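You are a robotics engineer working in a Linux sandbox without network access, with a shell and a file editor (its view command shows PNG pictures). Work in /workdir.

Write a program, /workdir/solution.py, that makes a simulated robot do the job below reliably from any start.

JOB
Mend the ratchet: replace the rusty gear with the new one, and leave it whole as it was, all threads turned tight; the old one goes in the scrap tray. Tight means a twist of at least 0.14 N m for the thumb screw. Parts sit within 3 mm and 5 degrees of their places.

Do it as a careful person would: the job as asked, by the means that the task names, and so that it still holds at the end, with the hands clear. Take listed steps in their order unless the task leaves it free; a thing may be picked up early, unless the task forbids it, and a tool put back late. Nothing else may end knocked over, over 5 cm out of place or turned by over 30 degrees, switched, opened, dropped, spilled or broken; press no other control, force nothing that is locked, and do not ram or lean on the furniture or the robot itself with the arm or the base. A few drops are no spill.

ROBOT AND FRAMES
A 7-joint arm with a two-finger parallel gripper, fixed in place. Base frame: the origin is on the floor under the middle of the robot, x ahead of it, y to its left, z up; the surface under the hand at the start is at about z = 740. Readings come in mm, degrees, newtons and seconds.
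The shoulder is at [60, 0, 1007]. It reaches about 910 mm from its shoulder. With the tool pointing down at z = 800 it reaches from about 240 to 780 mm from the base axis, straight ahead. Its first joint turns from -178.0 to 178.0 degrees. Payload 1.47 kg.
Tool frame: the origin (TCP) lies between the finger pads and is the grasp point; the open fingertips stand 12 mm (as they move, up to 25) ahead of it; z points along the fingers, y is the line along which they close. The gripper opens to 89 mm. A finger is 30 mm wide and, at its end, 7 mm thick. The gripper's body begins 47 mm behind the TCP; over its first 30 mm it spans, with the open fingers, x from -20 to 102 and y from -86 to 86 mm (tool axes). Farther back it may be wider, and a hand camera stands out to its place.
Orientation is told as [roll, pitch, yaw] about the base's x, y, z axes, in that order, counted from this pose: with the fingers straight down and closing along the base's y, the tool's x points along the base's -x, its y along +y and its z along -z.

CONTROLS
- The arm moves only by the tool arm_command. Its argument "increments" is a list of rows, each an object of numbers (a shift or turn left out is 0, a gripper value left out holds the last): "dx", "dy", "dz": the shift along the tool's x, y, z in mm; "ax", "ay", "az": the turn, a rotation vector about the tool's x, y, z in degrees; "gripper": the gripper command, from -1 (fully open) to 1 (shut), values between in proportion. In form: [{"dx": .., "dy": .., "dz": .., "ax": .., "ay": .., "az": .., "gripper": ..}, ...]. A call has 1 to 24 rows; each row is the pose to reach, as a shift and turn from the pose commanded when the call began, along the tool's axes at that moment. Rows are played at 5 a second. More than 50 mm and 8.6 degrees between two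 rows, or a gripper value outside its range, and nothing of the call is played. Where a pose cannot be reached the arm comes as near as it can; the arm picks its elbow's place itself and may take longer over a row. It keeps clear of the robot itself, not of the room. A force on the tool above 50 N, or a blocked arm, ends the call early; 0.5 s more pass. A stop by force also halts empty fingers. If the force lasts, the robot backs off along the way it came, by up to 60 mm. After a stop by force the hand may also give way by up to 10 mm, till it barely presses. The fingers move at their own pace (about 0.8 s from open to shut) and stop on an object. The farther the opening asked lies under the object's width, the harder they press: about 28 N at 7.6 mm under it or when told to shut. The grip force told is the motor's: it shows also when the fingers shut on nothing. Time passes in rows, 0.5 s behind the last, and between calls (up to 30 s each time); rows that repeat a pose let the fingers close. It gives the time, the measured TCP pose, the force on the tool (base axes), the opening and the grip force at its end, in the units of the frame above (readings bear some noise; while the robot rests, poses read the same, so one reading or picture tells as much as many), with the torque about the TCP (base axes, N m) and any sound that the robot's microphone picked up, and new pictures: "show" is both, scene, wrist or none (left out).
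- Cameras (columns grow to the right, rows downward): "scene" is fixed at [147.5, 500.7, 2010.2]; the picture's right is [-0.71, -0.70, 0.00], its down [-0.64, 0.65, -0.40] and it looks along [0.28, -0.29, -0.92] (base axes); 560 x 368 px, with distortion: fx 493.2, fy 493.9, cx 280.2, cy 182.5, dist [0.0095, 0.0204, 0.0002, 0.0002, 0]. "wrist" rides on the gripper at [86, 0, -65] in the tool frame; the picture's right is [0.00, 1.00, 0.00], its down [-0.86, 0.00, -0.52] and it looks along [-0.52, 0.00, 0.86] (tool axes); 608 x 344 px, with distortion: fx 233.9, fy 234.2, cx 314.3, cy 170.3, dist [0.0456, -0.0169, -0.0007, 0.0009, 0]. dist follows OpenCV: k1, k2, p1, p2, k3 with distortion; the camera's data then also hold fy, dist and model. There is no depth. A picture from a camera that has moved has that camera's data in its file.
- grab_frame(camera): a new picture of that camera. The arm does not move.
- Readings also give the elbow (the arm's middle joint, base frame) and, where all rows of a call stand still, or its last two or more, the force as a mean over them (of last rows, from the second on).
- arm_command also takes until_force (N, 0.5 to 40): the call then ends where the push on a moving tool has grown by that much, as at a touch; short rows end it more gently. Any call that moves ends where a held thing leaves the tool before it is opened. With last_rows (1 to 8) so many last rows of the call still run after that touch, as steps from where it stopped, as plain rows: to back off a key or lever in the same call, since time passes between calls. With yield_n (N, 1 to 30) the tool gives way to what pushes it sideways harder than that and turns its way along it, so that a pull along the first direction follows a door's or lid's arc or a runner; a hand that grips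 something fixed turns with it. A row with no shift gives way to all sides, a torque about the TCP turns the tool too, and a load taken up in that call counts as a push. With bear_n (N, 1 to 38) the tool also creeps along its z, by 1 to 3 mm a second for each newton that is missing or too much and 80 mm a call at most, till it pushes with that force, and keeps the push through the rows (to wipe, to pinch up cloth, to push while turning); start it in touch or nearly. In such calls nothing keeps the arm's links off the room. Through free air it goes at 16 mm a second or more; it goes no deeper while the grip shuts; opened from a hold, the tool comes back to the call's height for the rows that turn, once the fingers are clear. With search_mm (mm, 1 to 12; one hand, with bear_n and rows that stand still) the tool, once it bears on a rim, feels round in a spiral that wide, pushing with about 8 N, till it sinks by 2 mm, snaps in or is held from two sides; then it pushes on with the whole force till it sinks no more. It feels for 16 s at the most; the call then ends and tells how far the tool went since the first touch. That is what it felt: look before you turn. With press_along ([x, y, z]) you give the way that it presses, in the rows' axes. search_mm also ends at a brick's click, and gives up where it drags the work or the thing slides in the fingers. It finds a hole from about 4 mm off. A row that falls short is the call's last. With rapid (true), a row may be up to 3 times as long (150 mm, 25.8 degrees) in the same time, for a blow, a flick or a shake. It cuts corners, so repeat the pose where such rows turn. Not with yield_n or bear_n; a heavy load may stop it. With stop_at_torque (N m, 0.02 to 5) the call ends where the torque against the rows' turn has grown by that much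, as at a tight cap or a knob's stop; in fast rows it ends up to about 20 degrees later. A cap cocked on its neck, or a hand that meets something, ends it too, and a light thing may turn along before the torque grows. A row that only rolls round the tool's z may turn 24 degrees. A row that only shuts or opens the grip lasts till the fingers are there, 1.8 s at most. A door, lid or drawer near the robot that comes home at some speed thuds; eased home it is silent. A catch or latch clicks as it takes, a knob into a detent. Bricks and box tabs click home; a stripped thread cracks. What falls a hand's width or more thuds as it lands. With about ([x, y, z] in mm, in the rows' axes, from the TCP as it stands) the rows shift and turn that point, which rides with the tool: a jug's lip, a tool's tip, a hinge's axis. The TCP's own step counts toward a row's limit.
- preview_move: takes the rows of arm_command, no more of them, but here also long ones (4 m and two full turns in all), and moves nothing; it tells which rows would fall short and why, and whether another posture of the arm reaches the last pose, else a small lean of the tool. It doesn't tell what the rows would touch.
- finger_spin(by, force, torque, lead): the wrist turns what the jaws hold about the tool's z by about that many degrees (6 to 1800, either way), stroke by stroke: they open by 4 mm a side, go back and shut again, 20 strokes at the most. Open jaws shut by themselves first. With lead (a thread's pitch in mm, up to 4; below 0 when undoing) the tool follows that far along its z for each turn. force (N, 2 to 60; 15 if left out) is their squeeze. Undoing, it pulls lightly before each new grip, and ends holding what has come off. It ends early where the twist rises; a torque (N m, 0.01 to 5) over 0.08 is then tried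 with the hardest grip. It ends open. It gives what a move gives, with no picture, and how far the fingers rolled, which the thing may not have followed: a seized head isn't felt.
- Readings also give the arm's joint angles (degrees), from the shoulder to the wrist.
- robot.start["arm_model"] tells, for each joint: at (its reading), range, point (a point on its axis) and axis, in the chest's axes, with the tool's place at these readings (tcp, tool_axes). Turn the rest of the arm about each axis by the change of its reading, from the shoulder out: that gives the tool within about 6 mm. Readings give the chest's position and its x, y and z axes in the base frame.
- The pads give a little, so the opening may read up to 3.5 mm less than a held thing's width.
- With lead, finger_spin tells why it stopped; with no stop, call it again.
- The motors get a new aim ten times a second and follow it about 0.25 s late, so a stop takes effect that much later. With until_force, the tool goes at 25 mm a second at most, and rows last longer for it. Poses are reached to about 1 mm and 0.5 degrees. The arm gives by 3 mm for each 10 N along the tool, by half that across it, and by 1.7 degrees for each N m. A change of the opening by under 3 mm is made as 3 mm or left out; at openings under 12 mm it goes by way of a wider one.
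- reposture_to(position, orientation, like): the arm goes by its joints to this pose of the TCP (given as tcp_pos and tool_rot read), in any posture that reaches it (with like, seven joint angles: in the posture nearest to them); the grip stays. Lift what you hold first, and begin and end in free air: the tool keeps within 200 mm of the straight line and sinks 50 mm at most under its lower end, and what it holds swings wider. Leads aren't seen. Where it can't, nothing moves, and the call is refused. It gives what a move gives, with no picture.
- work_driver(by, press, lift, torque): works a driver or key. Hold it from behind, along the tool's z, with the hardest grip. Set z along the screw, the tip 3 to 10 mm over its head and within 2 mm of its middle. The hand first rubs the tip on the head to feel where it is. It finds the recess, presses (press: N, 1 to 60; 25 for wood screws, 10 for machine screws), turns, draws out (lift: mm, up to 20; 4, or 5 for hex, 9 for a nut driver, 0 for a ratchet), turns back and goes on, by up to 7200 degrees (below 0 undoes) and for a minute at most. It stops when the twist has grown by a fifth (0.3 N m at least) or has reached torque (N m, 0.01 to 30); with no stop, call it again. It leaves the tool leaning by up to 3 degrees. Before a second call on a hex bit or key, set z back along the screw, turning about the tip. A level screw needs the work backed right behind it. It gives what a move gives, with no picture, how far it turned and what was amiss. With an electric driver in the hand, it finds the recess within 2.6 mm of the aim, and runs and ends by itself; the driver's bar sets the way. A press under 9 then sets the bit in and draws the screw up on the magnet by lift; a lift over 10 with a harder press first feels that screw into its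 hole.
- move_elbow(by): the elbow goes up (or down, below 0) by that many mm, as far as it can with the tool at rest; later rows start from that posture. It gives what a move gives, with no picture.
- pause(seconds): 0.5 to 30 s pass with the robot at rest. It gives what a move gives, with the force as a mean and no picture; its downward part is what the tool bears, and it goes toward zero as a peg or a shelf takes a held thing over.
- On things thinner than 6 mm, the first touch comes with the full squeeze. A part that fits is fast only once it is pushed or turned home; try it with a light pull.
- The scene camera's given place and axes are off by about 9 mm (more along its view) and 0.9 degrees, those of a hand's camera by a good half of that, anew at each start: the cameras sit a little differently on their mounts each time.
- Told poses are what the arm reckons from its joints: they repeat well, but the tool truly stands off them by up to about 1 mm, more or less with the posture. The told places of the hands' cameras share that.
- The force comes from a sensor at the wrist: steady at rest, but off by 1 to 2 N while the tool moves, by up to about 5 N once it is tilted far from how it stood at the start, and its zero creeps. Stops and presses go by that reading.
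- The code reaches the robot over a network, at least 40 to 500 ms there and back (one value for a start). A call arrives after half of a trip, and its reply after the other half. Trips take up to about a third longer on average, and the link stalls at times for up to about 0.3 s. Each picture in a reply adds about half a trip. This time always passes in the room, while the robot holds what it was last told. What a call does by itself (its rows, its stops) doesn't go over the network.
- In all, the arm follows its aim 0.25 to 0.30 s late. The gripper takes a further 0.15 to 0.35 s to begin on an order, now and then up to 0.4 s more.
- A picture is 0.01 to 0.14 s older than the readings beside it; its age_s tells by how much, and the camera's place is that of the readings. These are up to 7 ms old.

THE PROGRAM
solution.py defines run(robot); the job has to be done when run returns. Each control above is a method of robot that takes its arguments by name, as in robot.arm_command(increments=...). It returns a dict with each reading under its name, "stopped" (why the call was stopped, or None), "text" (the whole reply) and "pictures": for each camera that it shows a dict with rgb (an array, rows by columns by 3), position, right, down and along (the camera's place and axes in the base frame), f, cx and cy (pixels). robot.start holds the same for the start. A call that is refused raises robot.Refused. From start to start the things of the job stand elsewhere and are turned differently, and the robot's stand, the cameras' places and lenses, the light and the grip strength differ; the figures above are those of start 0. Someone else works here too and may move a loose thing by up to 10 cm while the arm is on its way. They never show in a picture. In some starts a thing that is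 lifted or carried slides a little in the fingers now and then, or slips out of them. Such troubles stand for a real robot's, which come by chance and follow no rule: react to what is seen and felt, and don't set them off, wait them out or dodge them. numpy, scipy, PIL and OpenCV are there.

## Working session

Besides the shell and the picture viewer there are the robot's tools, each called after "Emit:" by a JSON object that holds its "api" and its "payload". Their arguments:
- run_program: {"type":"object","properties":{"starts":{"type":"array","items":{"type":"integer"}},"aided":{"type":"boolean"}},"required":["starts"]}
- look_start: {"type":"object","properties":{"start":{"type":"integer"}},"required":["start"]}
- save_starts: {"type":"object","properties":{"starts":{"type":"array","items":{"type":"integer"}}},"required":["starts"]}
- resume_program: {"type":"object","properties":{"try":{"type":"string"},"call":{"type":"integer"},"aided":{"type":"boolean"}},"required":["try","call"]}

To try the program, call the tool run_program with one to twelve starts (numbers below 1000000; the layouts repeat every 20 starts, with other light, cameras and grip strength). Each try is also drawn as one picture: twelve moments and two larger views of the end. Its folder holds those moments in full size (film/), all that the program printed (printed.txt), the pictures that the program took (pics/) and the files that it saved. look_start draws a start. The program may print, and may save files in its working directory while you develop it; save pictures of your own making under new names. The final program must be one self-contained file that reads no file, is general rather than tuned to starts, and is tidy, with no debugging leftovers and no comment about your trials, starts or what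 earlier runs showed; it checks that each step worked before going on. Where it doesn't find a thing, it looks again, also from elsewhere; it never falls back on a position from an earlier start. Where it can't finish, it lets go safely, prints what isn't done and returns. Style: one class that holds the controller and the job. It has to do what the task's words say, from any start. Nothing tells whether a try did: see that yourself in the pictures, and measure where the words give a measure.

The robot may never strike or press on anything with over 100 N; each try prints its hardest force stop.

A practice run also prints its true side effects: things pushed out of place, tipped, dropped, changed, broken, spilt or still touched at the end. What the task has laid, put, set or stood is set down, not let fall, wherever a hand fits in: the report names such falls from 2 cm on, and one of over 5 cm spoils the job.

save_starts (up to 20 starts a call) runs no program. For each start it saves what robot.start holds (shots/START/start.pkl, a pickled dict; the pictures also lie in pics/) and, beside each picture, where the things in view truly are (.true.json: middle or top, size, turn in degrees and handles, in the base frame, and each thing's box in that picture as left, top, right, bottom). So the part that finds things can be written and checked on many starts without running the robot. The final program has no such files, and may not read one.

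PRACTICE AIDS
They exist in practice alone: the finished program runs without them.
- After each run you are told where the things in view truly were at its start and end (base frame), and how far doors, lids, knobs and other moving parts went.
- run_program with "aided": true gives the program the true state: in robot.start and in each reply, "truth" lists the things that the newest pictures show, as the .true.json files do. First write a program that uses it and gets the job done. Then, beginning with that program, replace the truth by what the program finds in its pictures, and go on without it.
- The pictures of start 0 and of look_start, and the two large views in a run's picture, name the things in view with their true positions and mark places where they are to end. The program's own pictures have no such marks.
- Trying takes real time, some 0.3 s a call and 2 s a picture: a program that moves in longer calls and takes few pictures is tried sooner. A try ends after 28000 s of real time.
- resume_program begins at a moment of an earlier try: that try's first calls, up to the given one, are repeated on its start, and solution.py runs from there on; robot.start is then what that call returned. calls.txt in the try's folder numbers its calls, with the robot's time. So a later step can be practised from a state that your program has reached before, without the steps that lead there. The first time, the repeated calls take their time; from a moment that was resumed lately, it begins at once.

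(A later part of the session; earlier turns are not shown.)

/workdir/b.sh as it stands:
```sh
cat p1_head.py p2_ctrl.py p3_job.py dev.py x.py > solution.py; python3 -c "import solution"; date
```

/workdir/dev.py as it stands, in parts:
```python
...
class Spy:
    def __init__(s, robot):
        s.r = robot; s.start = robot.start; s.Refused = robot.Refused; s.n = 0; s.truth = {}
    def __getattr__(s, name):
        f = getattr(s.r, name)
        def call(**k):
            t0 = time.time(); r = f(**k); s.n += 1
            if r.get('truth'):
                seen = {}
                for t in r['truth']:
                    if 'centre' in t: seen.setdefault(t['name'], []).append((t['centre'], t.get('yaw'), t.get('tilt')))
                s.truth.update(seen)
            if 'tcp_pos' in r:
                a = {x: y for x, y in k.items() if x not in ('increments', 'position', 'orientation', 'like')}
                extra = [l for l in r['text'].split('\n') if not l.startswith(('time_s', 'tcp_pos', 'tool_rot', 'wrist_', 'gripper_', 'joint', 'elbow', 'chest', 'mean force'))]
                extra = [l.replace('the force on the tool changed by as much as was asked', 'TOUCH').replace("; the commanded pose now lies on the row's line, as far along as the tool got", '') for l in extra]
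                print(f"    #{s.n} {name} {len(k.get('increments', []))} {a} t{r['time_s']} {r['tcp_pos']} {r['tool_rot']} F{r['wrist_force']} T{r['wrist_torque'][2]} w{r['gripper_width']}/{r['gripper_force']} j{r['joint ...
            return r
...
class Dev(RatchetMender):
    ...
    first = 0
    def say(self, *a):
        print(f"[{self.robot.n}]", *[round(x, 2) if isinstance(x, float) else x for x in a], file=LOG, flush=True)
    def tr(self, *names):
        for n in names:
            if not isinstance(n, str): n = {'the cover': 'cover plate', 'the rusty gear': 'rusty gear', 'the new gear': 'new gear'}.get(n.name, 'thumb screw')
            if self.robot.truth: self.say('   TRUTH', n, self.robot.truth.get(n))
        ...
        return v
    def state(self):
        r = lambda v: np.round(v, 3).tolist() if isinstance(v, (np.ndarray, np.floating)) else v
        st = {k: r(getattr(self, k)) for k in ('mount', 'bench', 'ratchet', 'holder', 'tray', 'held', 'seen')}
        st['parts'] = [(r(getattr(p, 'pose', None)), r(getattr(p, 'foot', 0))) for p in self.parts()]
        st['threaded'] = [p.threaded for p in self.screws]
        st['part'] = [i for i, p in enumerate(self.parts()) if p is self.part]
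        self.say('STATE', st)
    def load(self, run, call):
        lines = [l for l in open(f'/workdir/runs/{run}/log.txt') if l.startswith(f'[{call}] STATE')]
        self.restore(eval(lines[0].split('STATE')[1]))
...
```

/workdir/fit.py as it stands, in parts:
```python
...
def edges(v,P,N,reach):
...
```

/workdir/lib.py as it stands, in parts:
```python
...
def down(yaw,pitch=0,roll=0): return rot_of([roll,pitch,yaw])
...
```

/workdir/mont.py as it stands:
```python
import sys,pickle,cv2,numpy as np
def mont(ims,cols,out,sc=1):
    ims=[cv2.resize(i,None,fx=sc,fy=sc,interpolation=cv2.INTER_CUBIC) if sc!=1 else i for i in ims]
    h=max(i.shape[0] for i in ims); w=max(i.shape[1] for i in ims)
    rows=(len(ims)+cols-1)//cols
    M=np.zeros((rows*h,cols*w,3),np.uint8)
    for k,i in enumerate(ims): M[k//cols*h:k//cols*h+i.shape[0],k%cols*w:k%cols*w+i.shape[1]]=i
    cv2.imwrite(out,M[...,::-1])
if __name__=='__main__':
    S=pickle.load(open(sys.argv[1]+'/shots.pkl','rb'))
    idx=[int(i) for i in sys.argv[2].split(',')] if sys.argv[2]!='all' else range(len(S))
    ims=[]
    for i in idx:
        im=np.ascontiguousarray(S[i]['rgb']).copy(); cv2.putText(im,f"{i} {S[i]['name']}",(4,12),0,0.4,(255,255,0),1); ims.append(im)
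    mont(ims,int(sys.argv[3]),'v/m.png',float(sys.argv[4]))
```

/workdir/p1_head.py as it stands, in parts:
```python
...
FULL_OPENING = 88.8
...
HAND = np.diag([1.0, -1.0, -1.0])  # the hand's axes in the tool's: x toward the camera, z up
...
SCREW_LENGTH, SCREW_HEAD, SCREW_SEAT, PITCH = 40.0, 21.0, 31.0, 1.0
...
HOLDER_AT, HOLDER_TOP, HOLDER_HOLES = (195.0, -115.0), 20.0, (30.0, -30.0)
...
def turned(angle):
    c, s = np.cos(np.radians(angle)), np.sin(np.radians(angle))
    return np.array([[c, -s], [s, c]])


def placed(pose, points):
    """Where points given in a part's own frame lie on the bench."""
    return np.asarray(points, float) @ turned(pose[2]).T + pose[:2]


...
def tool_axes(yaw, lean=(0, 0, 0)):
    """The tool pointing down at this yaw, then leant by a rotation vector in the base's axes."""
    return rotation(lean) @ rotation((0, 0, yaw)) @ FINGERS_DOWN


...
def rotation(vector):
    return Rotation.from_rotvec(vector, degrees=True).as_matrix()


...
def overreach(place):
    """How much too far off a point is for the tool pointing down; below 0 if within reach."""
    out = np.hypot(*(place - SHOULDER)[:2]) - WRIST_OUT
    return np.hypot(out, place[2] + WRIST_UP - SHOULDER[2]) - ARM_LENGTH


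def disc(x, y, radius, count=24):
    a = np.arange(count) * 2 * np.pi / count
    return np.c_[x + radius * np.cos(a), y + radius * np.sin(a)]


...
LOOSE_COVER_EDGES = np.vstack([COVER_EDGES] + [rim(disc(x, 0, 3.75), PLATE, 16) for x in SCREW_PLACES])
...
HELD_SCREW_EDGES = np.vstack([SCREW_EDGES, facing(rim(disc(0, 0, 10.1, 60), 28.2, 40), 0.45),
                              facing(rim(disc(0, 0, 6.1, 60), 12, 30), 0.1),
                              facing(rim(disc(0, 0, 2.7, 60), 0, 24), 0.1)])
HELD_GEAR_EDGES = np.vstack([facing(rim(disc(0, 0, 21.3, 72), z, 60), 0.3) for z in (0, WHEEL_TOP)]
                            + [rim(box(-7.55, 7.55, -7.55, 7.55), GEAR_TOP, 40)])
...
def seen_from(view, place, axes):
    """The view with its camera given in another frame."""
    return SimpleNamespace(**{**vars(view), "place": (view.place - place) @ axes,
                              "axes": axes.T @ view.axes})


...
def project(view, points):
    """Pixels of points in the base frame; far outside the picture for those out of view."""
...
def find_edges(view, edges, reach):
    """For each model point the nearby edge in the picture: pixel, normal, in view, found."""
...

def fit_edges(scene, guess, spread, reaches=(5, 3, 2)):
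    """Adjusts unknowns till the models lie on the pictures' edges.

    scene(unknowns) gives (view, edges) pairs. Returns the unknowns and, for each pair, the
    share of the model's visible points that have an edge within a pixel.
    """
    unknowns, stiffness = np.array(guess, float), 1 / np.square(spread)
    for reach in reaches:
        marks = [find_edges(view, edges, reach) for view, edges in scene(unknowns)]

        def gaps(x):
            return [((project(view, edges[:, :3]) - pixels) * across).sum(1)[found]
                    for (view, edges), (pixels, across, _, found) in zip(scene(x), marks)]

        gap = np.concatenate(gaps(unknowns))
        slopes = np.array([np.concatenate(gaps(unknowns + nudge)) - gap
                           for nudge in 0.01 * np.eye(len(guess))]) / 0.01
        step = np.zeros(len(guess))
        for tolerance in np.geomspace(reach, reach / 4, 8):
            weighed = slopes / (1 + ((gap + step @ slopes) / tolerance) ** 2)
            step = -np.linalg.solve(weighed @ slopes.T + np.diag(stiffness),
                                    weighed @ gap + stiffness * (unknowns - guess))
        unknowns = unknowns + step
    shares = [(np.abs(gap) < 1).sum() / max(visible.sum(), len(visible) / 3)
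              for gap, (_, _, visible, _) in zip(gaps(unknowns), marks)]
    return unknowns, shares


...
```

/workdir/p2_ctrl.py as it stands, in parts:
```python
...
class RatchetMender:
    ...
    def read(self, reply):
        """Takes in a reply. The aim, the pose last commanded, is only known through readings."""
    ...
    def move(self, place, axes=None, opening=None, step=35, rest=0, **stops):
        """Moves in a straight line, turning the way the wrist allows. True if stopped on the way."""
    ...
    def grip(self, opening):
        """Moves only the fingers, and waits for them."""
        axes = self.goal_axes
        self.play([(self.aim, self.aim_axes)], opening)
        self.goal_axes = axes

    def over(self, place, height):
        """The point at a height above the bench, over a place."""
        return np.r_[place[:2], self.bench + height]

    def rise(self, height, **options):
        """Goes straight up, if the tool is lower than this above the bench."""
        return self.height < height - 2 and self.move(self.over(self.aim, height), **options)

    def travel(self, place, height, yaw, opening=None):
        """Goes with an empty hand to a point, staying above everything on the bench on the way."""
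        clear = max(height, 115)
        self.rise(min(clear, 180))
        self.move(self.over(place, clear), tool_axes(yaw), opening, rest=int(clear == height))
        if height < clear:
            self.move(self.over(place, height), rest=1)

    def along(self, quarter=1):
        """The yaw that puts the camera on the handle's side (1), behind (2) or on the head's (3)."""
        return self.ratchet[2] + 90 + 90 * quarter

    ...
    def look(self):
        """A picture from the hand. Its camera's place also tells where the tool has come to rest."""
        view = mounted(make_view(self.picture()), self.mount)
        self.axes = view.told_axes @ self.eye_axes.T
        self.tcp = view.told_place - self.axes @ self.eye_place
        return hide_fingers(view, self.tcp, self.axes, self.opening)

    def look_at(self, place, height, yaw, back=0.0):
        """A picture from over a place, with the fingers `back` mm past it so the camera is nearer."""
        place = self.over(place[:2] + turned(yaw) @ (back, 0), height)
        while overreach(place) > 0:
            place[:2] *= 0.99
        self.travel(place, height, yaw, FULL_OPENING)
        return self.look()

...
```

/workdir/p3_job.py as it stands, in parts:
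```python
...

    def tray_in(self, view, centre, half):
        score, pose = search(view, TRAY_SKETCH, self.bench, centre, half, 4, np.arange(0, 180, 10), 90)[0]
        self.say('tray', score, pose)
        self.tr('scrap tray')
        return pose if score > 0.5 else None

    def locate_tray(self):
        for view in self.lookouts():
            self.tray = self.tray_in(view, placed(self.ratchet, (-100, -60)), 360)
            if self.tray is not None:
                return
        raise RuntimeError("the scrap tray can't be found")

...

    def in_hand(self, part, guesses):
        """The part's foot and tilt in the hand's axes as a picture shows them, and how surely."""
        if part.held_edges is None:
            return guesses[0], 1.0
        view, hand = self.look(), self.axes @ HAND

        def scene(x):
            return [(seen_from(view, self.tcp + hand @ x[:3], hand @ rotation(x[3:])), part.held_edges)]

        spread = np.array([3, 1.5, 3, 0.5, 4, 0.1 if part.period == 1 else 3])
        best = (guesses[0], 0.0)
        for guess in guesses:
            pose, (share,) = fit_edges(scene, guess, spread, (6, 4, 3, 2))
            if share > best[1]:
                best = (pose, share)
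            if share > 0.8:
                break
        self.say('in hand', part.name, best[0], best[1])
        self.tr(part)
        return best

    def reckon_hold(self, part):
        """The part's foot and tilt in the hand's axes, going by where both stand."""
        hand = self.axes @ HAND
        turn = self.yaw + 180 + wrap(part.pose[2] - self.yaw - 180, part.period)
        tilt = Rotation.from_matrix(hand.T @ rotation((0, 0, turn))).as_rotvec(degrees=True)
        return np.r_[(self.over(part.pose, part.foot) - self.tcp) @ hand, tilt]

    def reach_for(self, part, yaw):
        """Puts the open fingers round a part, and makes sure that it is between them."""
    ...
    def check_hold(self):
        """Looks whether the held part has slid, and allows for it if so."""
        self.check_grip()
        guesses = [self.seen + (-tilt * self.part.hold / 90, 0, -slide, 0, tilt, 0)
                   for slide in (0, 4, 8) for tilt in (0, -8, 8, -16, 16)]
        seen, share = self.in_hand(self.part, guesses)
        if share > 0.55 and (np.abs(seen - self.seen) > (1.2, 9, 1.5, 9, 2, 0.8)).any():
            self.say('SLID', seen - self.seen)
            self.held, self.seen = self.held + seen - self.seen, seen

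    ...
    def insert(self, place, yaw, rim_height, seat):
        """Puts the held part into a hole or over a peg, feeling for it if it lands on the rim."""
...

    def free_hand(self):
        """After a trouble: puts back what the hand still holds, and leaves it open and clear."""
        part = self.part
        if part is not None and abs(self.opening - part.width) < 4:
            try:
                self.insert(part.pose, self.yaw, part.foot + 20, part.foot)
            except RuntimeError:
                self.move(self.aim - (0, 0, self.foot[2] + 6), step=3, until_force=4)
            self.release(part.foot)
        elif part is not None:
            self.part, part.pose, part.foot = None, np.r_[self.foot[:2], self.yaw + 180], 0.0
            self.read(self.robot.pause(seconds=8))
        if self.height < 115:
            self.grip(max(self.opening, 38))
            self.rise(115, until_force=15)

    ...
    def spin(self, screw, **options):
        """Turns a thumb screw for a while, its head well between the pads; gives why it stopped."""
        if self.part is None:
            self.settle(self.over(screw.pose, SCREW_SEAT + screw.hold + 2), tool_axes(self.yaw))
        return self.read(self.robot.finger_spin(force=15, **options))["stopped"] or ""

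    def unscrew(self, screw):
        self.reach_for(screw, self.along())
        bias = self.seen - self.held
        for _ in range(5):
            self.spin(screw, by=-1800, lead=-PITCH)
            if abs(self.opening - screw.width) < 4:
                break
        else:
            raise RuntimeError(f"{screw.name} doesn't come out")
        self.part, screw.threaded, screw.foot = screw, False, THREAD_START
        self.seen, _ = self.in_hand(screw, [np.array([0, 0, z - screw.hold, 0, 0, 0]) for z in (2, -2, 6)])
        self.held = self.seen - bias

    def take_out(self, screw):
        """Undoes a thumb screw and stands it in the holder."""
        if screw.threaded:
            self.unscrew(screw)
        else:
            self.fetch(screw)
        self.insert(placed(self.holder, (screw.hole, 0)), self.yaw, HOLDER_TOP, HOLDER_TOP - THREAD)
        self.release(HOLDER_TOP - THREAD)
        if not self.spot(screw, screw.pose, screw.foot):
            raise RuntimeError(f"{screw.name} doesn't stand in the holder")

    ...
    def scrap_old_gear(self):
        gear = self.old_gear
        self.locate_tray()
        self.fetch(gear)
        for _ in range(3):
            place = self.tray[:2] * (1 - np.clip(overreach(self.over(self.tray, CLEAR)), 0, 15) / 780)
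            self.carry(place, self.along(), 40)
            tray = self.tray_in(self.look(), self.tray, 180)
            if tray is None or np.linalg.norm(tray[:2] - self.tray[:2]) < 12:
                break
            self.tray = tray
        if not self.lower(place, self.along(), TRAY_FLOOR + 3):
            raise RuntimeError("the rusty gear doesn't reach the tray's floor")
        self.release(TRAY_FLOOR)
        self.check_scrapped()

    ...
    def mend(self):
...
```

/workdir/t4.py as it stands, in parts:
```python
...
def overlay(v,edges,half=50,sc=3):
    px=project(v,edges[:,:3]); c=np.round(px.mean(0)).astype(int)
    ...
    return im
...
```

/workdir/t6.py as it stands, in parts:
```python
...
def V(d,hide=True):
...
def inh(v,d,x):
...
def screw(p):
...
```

```bash
cd /workdir && grep -E "^    #(3[6-9]|4[0-9]|5[0-5]) |^\[(3[0-9]|5[0-9])\]" runs/015_start33/log.txt | cut -c1-330 | sed -e "s/'force': 15, //"; echo; grep -E "^    #(12[0-9]|13[0-4]) " runs/015_start28/log.txt | cut -c1-300; echo;  grep -E "^    #(7[0-9]|8[0-4]) |^\[(7[0-9]|8[0-9])\]" runs/015_start44/log.txt | grep -v STATE| cut -c1-330
cat > x.py <<'E'
def experiment(m):
    m.load('015_start33', 34)
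    s=m.screws[0]
    m.look(); m.tr(s)
    for k in range(8):
        r=m.read(m.robot.finger_spin(force=15,by=-1800 if k==0 else -240,lead=-1.0)); m.look(); m.tr(s); m.tr('cover plate'); m.tr('ratchet body')
        if m.opening<25: break
E
grep -o '^\[[0-9]*\] STATE' runs/015_start33/log.txt | head -2
```

```text
[35] in hand the inner thumb screw [ -0.73   0.78 -50.62  -0.02   0.4   -0.1 ] 0.81
[35]    TRUTH thumb screw [([630.0, 132.0, 791.0], -90.0, 0), ([630.0, 38.0, 791.0], -90.0, 0)]
    #36 arm_command 2 {} t61.4 [630.4, 38.3, 822.7] [0.0, 0.0, 89.5] F[0.0, -0.1, 0.1] T0.0 w38.0/0.1 j-14.6,88.1 (2s)
    #37 arm_command 2 {} t62.4 [630.4, 38.3, 822.8] [-0.1, 0.0, 90.1] F[-0.2, -0.3, 0.1] T0.0 w38.0/0.2 j-14.5,87.6 (2s)
    #38 arm_command 2 {} t63.5 [629.1, 38.2, 822.9] [-0.1, 0.0, 90.1] F[0.0, -0.4, 0.1] T0.0 w38.0/0.1 j-14.5,87.6 (1s)
    #39 arm_command 2 {} t64.5 [629.2, 38.2, 822.8] [-0.1, 0.0, 90.1] F[0.2, -0.2, -0.1] T0.01 w38.0/0.0 j-14.5,87.6 (1s)
    #40 finger_spin 0 {'by': -1800, 'lead': -1.0} t131.8 [629.6, 38.4, 824.8] [-0.4, -0.3, 10.2] F[-0.3, -0.2, 0.1] T0.01 w31.5/0.1 j35.1,-170.4 (101s) fingers rolled: -1000.0 strokes: 6
    #41 arm_command 2 {} t132.8 [629.8, 38.5, 823.7] [0.0, 0.0, 10.2] F[-0.3, -0.2, 0.2] T0.01 w31.5/0.1 j35.2,-170.7 (1s)
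    #42 finger_spin 0 {'by': -1800, 'lead': -1.0} t205.9 [630.7, 38.5, 825.3] [0.0, -0.8, 10.0] F[-0.2, 0.0, 0.0] T0.0 w31.2/0.0 j34.9,-170.7 (90s) fingers rolled: -900.0 strokes: 6
    #43 arm_command 2 {} t207.0 [629.4, 38.6, 823.3] [0.1, -0.1, 10.0] F[-0.2, -0.2, 0.0] T0.0 w31.2/0.1 j34.9,-170.8 (2s)
    #44 arm_command 2 {} t208.0 [629.5, 38.6, 823.4] [0.1, -0.1, 10.0] F[-0.3, -0.1, 0.1] T0.0 w31.2/0.1 j34.9,-170.8 (1s)
    #45 arm_command 2 {} t209.1 [630.4, 37.8, 823.3] [0.1, -0.1, 10.0] F[-0.5, -0.2, 0.1] T0.0 w31.2/0.0 j34.8,-170.9 (1s)
    #46 arm_command 2 {} t210.1 [630.5, 39.0, 823.4] [-0.2, 0.3, 10.0] F[-0.4, 0.0, 0.4] T0.0 w31.2/0.1 j34.6,-170.5 (1s)
    #47 finger_spin 0 {'by': -1800, 'lead': -1.0} t295.9 [629.2, 39.2, 825.3] [-0.1, 0.0, 114.5] F[-0.6, -0.1, 0.1] T0.0 w31.2/0.1 j-11.0,64.8 (137s) fingers rolled: -625.0 strokes: 9 stopped: it turns too hard, or the strokes slip, at about 0.26 N m
    #48 arm_command 2 {} t296.9 [630.0, 38.6, 823.4] [-0.1, 0.0, 114.5] F[-0.6, -0.1, 0.0] T0.0 w31.2/0.0 j-11.0,64.7 (3s)
    #49 finger_spin 0 {'by': -1800, 'lead': -1.0} t372.3 [629.2, 38.3, 825.6] [-0.3, -0.4, 13.1] F[-0.4, -0.1, -0.2] T0.0 w31.2/0.2 j35.5,-173.3 (128s) fingers rolled: -981.0 strokes: 7
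    #50 arm_command 2 {} t373.3 [629.9, 39.4, 823.6] [0.2, -0.2, 13.1] F[-0.4, -0.2, 0.0] T0.0 w31.2/0.1 j35.5,-173.6 (1s)
    #51 arm_command 2 {} t374.3 [630.3, 37.8, 822.8] [-0.1, 0.2, 13.1] F[-0.3, 0.0, -0.1] T0.0 w31.2/0.1 j35.3,-173.5 (1s)
    #52 arm_command 2 {} t375.4 [629.4, 38.5, 823.6] [-0.1, 0.2, 13.1] F[-0.3, -0.1, -0.1] T0.0 w31.2/0.2 j35.4,-173.4 (1s)
    #53 arm_command 2 {} t376.4 [630.4, 37.9, 823.7] [0.2, -0.2, 13.1] F[-0.5, 0.0, -0.2] T0.0 w31.2/0.0 j35.5,-173.7 (1s)
    #54 finger_spin 0 {'by': -1800, 'lead': -1.0} t447.4 [629.6, 38.8, 830.1] [0.4, 0.1, -171.0] F[-0.2, -0.3, -0.5] T0.0 w20.9/27.8 j2.1,-3.8 (89s) fingers rolled: -476.0 strokes: 7 stopped: it has come off its thread and is still held
[55] in hand the inner thumb screw [ -1.24   0.33 -48.84  -0.1   -0.21  -0.  ] 0.96
[55]    TRUTH thumb screw [([630.0, 132.0, 791.0], -90.0, 0), ([630.0, 38.0, 802.0], 139.0, 0)]
[59] in hand the inner thumb screw [ -1.13   0.52 -48.88   0.02  -0.5   -0.  ] 0.95
[59]    TRUTH thumb screw [([630.0, 132.0, 791.0], -90.0, 0), ([515.0, -135.0, 840.0], 139.0, 1)]

    #120 arm_command 1 {} t506.4 [680.3, 39.9, 820.5] [0.1, 0.0, 90.2] F[-0.1, 0.1, 0.1] T0.0 w18.9/27.6 j28.4,106.4 (2s)
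    #121 arm_command 6 {'until_force': 12} t508.2 [680.5, 40.0, 845.1] [0.2, 0.0, 89.7] F[0.2, 0.1, -3.6] T-0.01 w18.9/28.2 j28.7,106.1 (3s)
    #122 arm_command 3 {} t509.4 [680.3, 39.6, 881.1] [0.1, 0.0, 90.3] F[0.4, 0.1, -3.8] T-0.01 w18.9/28.4 j29.3,104.5 (3s)
    #123 arm_command 10 {} t512.2 [725.5, 237.0, 880.8] [-2.2, -0.5, 90.2] F[0.3, -0.2, -3.5] T-0.01 w18.9/27.7 j26.6,118.0 (5s)
    #124 arm_command 3 {} t513.4 [726.5, 237.3, 840.8] [-0.3, -0.1, 90.1] F[0.2, 0.3, -3.5] T-0.02 w18.9/28.3 j25.4,117.5 (2s)
    #126 arm_command 20 {'until_force': 4} t518.7 [728.1, 237.6, 805.7] [0.4, 0.0, 90.2] F[0.7, -0.1, -2.3] T-0.01 w18.9/27.5 j24.3,117.1 (9s) stopped in row 20: TOUCH
    #127 arm_command 1 {} t519.9 [727.1, 237.4, 805.5] [0.4, 0.0, 90.2] F[0.2, -0.1, 0.0] T0.0 w36.5/0.1 j24.3,117.3 (2s)
    #128 arm_command 2 {} t520.9 [727.3, 237.6, 840.5] [0.1, -0.1, 90.1] F[0.2, 0.0, -0.6] T-0.01 w36.5/0.1 j24.2,116.8 (2s)
    #129 arm_command 3 {} t522.1 [726.2, 236.6, 911.3] [0.0, -0.1, 90.1] F[0.3, 0.0, -0.3] T-0.01 w36.5/0.1 j21.2,113.3 (2s) out of reach, approached as far as the arm can: row 3 (row 3: the arm is stretched; short by 9.0 mm and 0.0 degrees)
    #130 arm_command 1 {} t523.1 [723.5, 235.8, 918.4] [0.1, 0.0, 90.1] F[0.4, 0.0, -0.3] T-0.01 w36.5/0.0 j18.3,113.1 (1s)
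    #131 arm_command 8 {} t525.3 [621.3, 60.4, 1040.5] [0.1, 0.1, 90.2] F[0.4, -0.1, -0.1] T0.0 w88.8/0.1 j11.6,98.3 (3s)
    #133 arm_command 9 {} t528.9 [713.8, 247.9, 854.9] [0.1, 0.1, 90.2] F[0.3, 0.1, 0.1] T0.0 w88.8/0.0 j10.7,114.1 (4s)

    #70 finger_spin 0 {'force': 15, 'by': -1800, 'lead': -1.0} t451.2 [629.8, 132.0, 827.8] [0.0, 0.0, 19.1] F[0.3, 0.0, -0.1] T0.0 w20.7/22.4 j40.0,-168.2 (39s) fingers rolled: -360.0 strokes: 3 stopped: it has come off its thread and is still held
[71] in hand the outer thumb screw [ -2.03  -0.07 -47.05  -0.01  -0.17  -0.  ] 0.85
[71]    TRUTH thumb screw [([630.0, 132.0, 802.0], 19.0, 0), ([515.0, -135.0, 768.0], 10.0, 0)]
    #72 arm_command 6 {'until_force': 12} t453.6 [629.2, 131.8, 852.8] [0.0, 0.0, 19.1] F[0.3, -0.1, -0.2] T0.0 w20.7/22.2 j41.3,-169.2 (3s)
    #73 arm_command 1 {} t454.7 [628.5, 131.7, 865.8] [0.1, -0.9, 19.1] F[0.3, 0.0, -0.1] T0.0 w20.7/21.4 j42.2,-169.7 (1s)
    #74 arm_command 11 {} t457.8 [515.3, -75.3, 867.6] [0.1, -1.0, 19.1] F[0.2, 0.0, -0.2] T0.0 w20.7/21.8 j85.7,-175.5 (4s)
[75] in hand the outer thumb screw [ -0.55   0.08 -46.71  -0.14  -2.06   0.  ] 0.75
[75]    TRUTH thumb screw [([516.0, -75.0, 841.0], 19.0, 1), ([515.0, -135.0, 768.0], 10.0, 0)]
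[75] SLID [ 1.48  0.15  0.34 -0.13 -1.89  0.  ]
    #76 arm_command 4 {} t460.0 [514.1, -74.3, 813.9] [-0.3, -2.8, 19.1] F[0.1, 0.1, -0.1] T0.01 w20.7/22.1 j78.8,-169.8 (2s)
[77] in hand the outer thumb screw [  0.31   0.19 -43.41  -0.1    1.93  -0.  ] 0.76
[77]    TRUTH thumb screw [([516.0, -74.0, 788.0], 19.0, 3), ([515.0, -135.0, 768.0], 10.0, 0)]
[77] SLID [ 0.87  0.11  3.3   0.04  3.99 -0.  ]
    #78 arm_command 2 {'until_force': 4} t462.2 [518.6, -73.7, 806.1] [-0.4, 1.2, 19.2] F[0.4, 0.2, 0.2] T0.01 w20.7/22.2 j75.5,-170.0 (2s) stopped in row 2: TOUCH
    #79 arm_command 11 {'until_force': 4} t463.4 [518.5, -73.7, 806.1] [-0.4, 1.2, 19.2] F[0.0, 0.1, 0.8] T0.0 w20.7/21.9 j75.5,-170.0 (1s) stopped in row 2: TOUCH
[79] lowered [515.66 -75.25  23.53] 8.0
[79]    TRUTH thumb screw [([518.0, -74.0, 780.0], 19.0, 1), ([515.0, -135.0, 768.0], 10.0, 0)]
    #80 arm_command 3 {'bear_n': 8, 'search_mm': 2} t470.5 [514.5, -73.3, 793.7] [-0.4, 0.9, 19.1] F[0.5, -0.3, 1.0] T0.0 w20.7/22.2 j73.7,-169.0 (10s) the tool went since the first touch: [-4.6, 0.3, -12.6] stopped in row 3: it sank and bears again, or is held from two sides; the commanded pose is now the measured one
[81] in hand the outer thumb screw [ -1.24   0.19 -44.32  -0.07   4.08  -0.  ] 0.67
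[81]    TRUTH thumb screw [([514.0, -74.0, 768.0], 19.0, 1), ([515.0, -135.0, 768.0], 10.0, 0)]
[81] SLID [-1.55  0.   -0.91  0.03  2.15 -0.  ]
[81] searched [513.07 -74.36  10.06]
[81]    TRUTH thumb screw [([514.0, -74.0, 768.0], 19.0, 1), ([515.0, -135.0, 768.0], 10.0, 0)]
    #82 arm_command 1 {} t472.4 [514.4, -73.3, 793.7] [-0.4, 0.9, 19.1] F[0.4, 0.0, 0.4] T0.0 w38.5/0.1 j73.7,-169.1 (2s)
    #83 arm_command 1 {} t473.4 [514.9, -73.0, 828.2] [-0.5, 0.8, 19.1] F[0.2, 0.0, 0.4] T0.0 w38.5/0.0 j79.4,-171.3 (1s)
    #84 arm_command 1 {} t474.5 [515.2, -72.5, 855.2] [-0.4, 0.9, 19.1] F[0.4, 0.0, 0.3] T-0.01 w38.5/0.0 j83.7,-173.0 (1s)
[87] spot the outer thumb screw [514.36 -73.5  199.11] 1.0
[87]    TRUTH thumb screw [([514.0, -74.0, 768.0], 19.0, 0), ([515.0, -135.0, 768.0], 10.0, 0)]
[87] DONE take_out
[28] STATE
[68] STATE
```

```bash
cd /workdir && sed -i "s/'015_start33', 34/'015_start33', 28/" x.py && sh b.sh && sed -n 44,49p runs/015_start33/calls.txt | cut -c1-150
```

```text
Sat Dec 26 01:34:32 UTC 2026
44 208.0 s arm_command
45 209.1 s arm_command
46 210.1 s arm_command
47 295.9 s finger_spin
48 296.9 s arm_command
49 372.3 s finger_spin
```

Emit:
{"api": "resume_program", "payload": {"try": "015_start33", "call": 46, "aided": true}}

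```text
start 33: the program crashed; ended at 210 s after 0 calls; force stops 0; side effects: none; picture: runs/016_start33/film.png
truly, at the start (base frame, mm): new gear middle [485.0, 332.0, 767.0], turned -117.0 degrees; cover plate middle [630.0, 83.0, 785.0], turned -90.0 degrees; thumb screw middle [630.0, 132.0, 791.0], turned -90.0 degrees; thumb screw middle [630.0, 38.0, 791.0], turned -90.0 degrees; rusty gear middle [630.0, 90.0, 786.0], turned -90.0 degrees; scrap tray top [658.0, 250.0, 744.0], turned 72.0 degrees; ratchet body middle [630.0, -83.0, 765.0], turned -90.0 degrees
truly, at the end (base frame, mm): new gear middle [485.0, 332.0, 767.0], turned -117.0 degrees; cover plate middle [630.0, 83.0, 785.0], turned -90.0 degrees; thumb screw middle [630.0, 132.0, 791.0], turned -90.0 degrees; thumb screw middle [630.0, 38.0, 796.0], turned 9.0 degrees; rusty gear middle [630.0, 90.0, 786.0], turned -90.0 degrees; scrap tray top [658.0, 250.0, 744.0], turned 72.0 degrees; ratchet body middle [630.0, -83.0, 765.0], turned -90.0 degrees; scrap tray middle [658.0, 250.0, 752.0], turned 72.0 degrees; ratchet leaflet middle [869.0, 0.0, 873.0], turned -86.0 degrees
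Traceback (most recent call last):
  File "solution.py", line 1070, in run
    m = Dev(Spy(robot))
  File "solution.py", line 406, in __init__
    view = make_view(robot.start["pictures"]["wrist"])
                     ~~~~~~~~~~~~~~~~~~~~~~~^^^^^^^^^
KeyError: 'wrist'
```

```bash
cd /workdir && python3 - <<'E'
s=open('dev.py').read()
s=s.replace("s.n = 0; s.truth = {}\n","s.n = 0; s.truth = {}\n        if 'wrist' not in (s.start.get('pictures') or {}): s.start = dict(s.start, pictures=robot.grab_frame(camera='wrist')['pictures'])\n")
s=s.replace("j{r['joint angles'][2]},{r['joint angles'][6]}","j{r['joint angles'][2]},{r['joint angles'][6]} e{r['elbow'][2]:.0f}")
open('dev.py','w').write(s)
E
sh b.sh
```

```text
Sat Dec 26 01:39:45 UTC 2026
```

Emit:
{"api": "resume_program", "payload": {"try": "015_start33", "call": 46, "aided": true}}

```text
start 33: the program ran to its end; ended at 241 s after 4 calls; force stops 0; side effects: rt screw1 is still touched; picture: runs/017_start33/film.png
truly, at the start (base frame, mm): new gear middle [485.0, 332.0, 767.0], turned -117.0 degrees; cover plate middle [630.0, 83.0, 785.0], turned -90.0 degrees; thumb screw middle [630.0, 132.0, 791.0], turned -90.0 degrees; thumb screw middle [630.0, 38.0, 791.0], turned -90.0 degrees; rusty gear middle [630.0, 90.0, 786.0], turned -90.0 degrees; scrap tray top [658.0, 250.0, 744.0], turned 72.0 degrees; ratchet body middle [630.0, -83.0, 765.0], turned -90.0 degrees
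truly, at the end (base frame, mm): new gear middle [485.0, 332.0, 767.0], turned -117.0 degrees; cover plate middle [630.0, 83.0, 785.0], turned -90.0 degrees; thumb screw middle [630.0, 132.0, 791.0], turned -90.0 degrees; thumb screw middle [629.0, 38.0, 802.0], turned 9.0 degrees; rusty gear middle [630.0, 90.0, 786.0], turned -90.0 degrees; scrap tray top [658.0, 250.0, 744.0], turned 72.0 degrees; ratchet body middle [630.0, -83.0, 765.0], turned -90.0 degrees; scrap tray middle [658.0, 250.0, 752.0], turned 72.0 degrees; ratchet leaflet middle [869.0, 0.0, 873.0], turned -86.0 degrees
```

```bash
cd /workdir && cut -c1-300 runs/017_start33/log.txt | grep -v STATE
```

```text
[1]    TRUTH thumb screw [([630.0, 132.0, 791.0], -90.0, 0), ([630.0, 38.0, 796.0], 9.0, 0)]
    #2 finger_spin 0 {'force': 15, 'by': -1800, 'lead': -1.0} t241.1 [629.3, 38.5, 828.8] [-0.2, 0.1, 9.9] F[-0.3, -0.2, -0.5] T-0.01 w20.9/27.9 j35.0,-170.7 e1228 (23s) fingers rolled: -360.0 strokes: 3 stopped: it has come off its thread and is still held
[3]    TRUTH thumb screw [([630.0, 132.0, 791.0], -90.0, 0), ([629.0, 38.0, 802.0], 9.0, 0)]
[3]    TRUTH cover plate [([630.0, 83.0, 785.0], -90.0, 0)]
[3]    TRUTH ratchet body [([630.0, -83.0, 765.0], -90.0, 0)]
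```

```bash
cd /workdir && cat > t12.py <<'E'
from t6 import *
import re
ims=[]
E_={'screw':HELD_SCREW_EDGES,'cover':LOOSE_COVER_EDGES,'gear':HELD_GEAR_EDGES}
def share_at(v,d,x,edges):
    px,across,vis,found=find_edges(inh(v,d,x),edges,2)
    gap=((project(inh(v,d,x),edges[:,:3])-px)*across).sum(1)[found]
    return (np.abs(gap)<1).sum()/max(vis.sum(),len(vis)/3)
for s in (33,45,44,28):
    S=pickle.load(open(f'runs/015_start{s}/shots.pkl','rb')); by={int(d['name'].split()[0]):d for d in S}
    L=open(f'runs/015_start{s}/log.txt').read()
    base=None; out=[]
    for n,name,x,sh in re.findall(r'\[(\d+)\] in hand (.*?) \[(.*?)\] ([\d.]+)',L):
        d=by[int(n)]; v=V(d); x=np.array(x.split(),float); k=name.split()[-1]; e=E_[k]
        if 'check_hold' not in d['name'] and 'in_hand' in d['name'] and not (d['w']<25 and d['tcp'][2]>0 and base is not None and int(n)-last>2 and int(n)-last<12 and lastw<45 and abs(lastw-d['w'])<2):
            base=x
        else:
            so=share_at(v,d,base,e); out.append(f"{k[0]}{n}:{so:.2f}/{float(sh):.2f}")
            if float(sh)-so>0.15 or (s,int(n)) in ((44,75),(44,77)): ims.append(overlay(inh(v,d,base),e,60,3)); ims.append(overlay(inh(v,d,x),e,60,3)); out[-1]+='*'
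        last=int(n); lastw=d['w']
    print(s,*out)
mont(ims[:24],6,'v/m.png',0.8)
E
python3 t12.py
```

```text
33 s59:0.93/0.95 s86:0.82/0.82 g155:0.79/0.88 s216:0.96/0.93 s235:0.88/0.95
45 s48:0.79/0.84 s81:0.57/0.65 g153:0.83/0.88 s205:0.80/0.85 s223:0.16/0.88*
44 s46:0.69/0.73 s75:0.69/0.75* s81:0.54/0.67 g146:0.71/0.82 s199:0.66/0.78 s220:0.84/0.88
28 s52:0.84/0.80 s81:0.80/0.82 g172:0.79/0.84 s222:0.95/0.93 s242:0.73/0.89*
```

View /workdir/v/m.png

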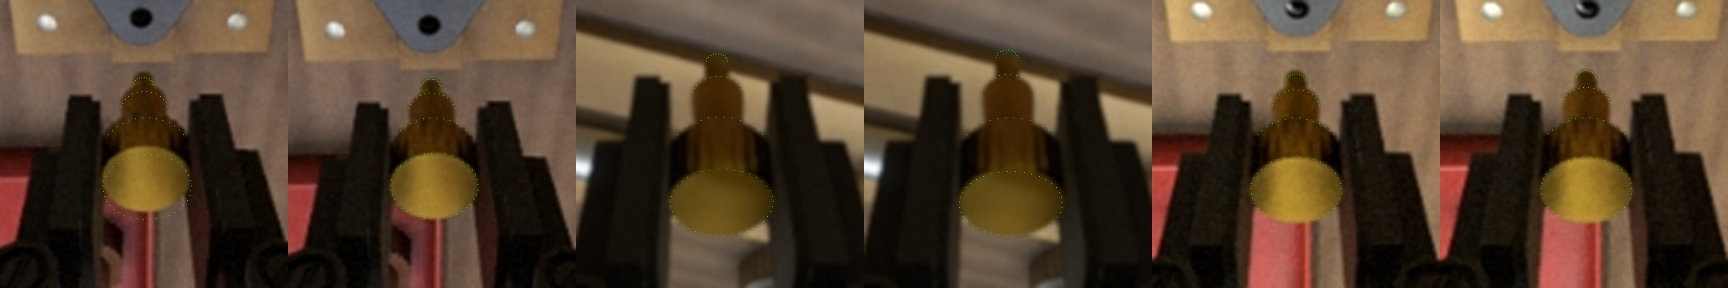

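```bash
cd /workdir && python3 - <<'E'
s=open('p1_head.py').read()
s=s.replace('''def fit_edges(scene, guess, spread, reaches=(5, 3, 2)):
    """Adjusts unknowns till the models lie on the pictures' edges.

    scene(unknowns) gives (view, edges) pairs. Returns the unknowns and, for each pair, the
    share of the model's visible points that have an edge within a pixel.
    """''','''def agreement(view, edges):
    """The share of the model's visible points that have an edge within a pixel."""
    pixels, across, visible, found = find_edges(view, edges, 2)
    gaps = ((project(view, edges[:, :3]) - pixels) * across).sum(1)[found]
    return (np.abs(gaps) < 1).sum() / max(visible.sum(), len(visible) / 3)


def fit_edges(scene, guess, spread, reaches=(5, 3, 2)):
    """Adjusts unknowns till the models lie on the pictures' edges.

    scene(unknowns) gives (view, edges) pairs. Returns the unknowns and each pair's agreement.
    """''')
s=s.replace('''    shares = [(np.abs(gap) < 1).sum() / max(visible.sum(), len(visible) / 3)
              for gap, (_, _, visible, _) in zip(gaps(unknowns), marks)]
    return unknowns, shares
''','''    return unknowns, [agreement(view, edges) for view, edges in scene(unknowns)]
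''')
s=s.replace('''def disc(x, y''','''def reachable(place):
    """The point, drawn in toward the robot as far as the tool needs to get there pointing down."""
    place = np.array(place, float)
    while overreach(place) > 0:
        place[:2] *= 0.995
    return place


def disc(x, y''',1)
open('p1_head.py','w').write(s)

s=open('p2_ctrl.py').read()
s=s.replace("self.move(self.over(self.aim, height), **options)","self.move(reachable(self.over(self.aim, height)), **options)")
s=s.replace("self.move(self.over(place, clear), tool_axes(yaw), opening","self.move(reachable(self.over(place, clear)), tool_axes(yaw), opening")
s=s.replace('''        place = self.over(place[:2] + turned(yaw) @ (back, 0), height)
        while overreach(place) > 0:
            place[:2] *= 0.99
        self.travel(place, height, yaw, FULL_OPENING)
''','''        self.travel(reachable(self.over(place[:2] + turned(yaw) @ (back, 0), height)), height, yaw,
                    FULL_OPENING)
''')
open('p2_ctrl.py','w').write(s)

s=open('p3_job.py').read()
a=s.index("    def in_hand("); b=s.index("    def reckon_hold(")
s=s[:a]+'''    def in_hand(self, part, guesses, gain=0.0):
        """The part's foot and tilt in the hand's axes as a picture shows them, and how surely.

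        The first guess stands unless a fit agrees better with the picture by `gain`.
        """
        if part.held_edges is None:
            return guesses[0], 1.0
        view, hand = self.look(), self.axes @ HAND

        def scene(x):
            return [(seen_from(view, self.tcp + hand @ x[:3], hand @ rotation(x[3:])), part.held_edges)]

        spread = np.array([3, 1.5, 3, 0.5, 4, 0.1 if part.period == 1 else 3])
        best = (guesses[0], agreement(*scene(guesses[0])[0]) + gain if gain else 0.0)
        self.say('  before', best[1] - gain)
        for guess in guesses:
            if best[1] < 0.8 + gain / 2:
                pose, (share,) = fit_edges(scene, guess, spread, (6, 4, 3, 2))
                best = max(best, (pose, share), key=lambda pair: pair[1])
        self.say('in hand', part.name, best[0], best[1])
        self.tr(part)
        return best

'''+s[b:]
s=s.replace('''        seen, share = self.in_hand(self.part, guesses)
        if share > 0.55 and (np.abs(seen - self.seen) > (1.2, 9, 1.5, 9, 2, 0.8)).any():
            self.say('SLID', seen - self.seen)
''','''        seen, share = self.in_hand(self.part, guesses, gain=0.25)
        if share > 0.55:
            if np.abs(seen - self.seen).max() > 0: self.say('SLID', seen - self.seen)
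''')
s=s.replace('''        for _ in range(5):
            self.spin(screw, by=-1800, lead=-PITCH)
            if abs(self.opening - screw.width) < 4:
                break
''','''        for by in (1800, 1800) + 8 * (400,):
            self.spin(screw, by=-by, lead=-PITCH)
            if abs(self.opening - screw.width) < 4:
                break
            self.peek(screw)
''')
s=s.replace("self.insert(placed(self.holder, (screw.hole, 0)), self.yaw, HOLDER_TOP","self.insert(placed(self.holder, (screw.hole, 0)), self.along(), HOLDER_TOP")
s=s.replace('''    def tray_in(self, view, centre, half):''','''    def tray_in(self, view, centre, half, least):''')
s=s.replace("return pose if score > 0.5 else None\n\n    def locate_tray","return pose if score > least else None\n\n    def locate_tray")
s=s.replace("placed(self.ratchet, (-100, -60)), 360)","placed(self.ratchet, (-100, -60)), 360, 0.45)")
s=s.replace("self.tray_in(self.look(), self.tray, 180)","self.tray_in(self.look(), self.tray, 180, 0.36)").replace("self.tray[:2]) < 12","self.tray[:2]) < 20")
open('p3_job.py','w').write(s)
s=open('dev.py').read()
s=s.replace("    def state(self):","    def peek(self, p):\n        self.look('peek'); self.tr(p)\n    def state(self):")
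s=s.replace("""    def say(self, *a):""","""    def free_hand(self):
        lost = self.part is not None and abs(self.opening - self.part.width) >= 4
        p = self.part
        if lost: self.look('lost'); self.tr(p)
        super().free_hand()
        if lost: self.look('lost2'); self.tr(p)
    def say(self, *a):""")
open('dev.py','w').write(s)
E
cat > x.py <<'E'
def experiment(m):
    m.mend()
    s=m.screws[0]
    if getattr(s,'foot',0)==SCREW_SEAT and not s.threaded:
        m.reach_for(s,m.along()); m.grip(0); y=m.yaw; p=m.aim.copy()
        for k in range(1,8):
            m.move(p,tool_axes(y-1.5*k),rest=2); m.say('TWIST',k,m.now['tool_rot'][2],m.now['wrist_torque'][2]); m.look(); m.tr(s)
        m.grip(38); m.rise(200)
E
sh b.sh
```

```text
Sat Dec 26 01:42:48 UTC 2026
```

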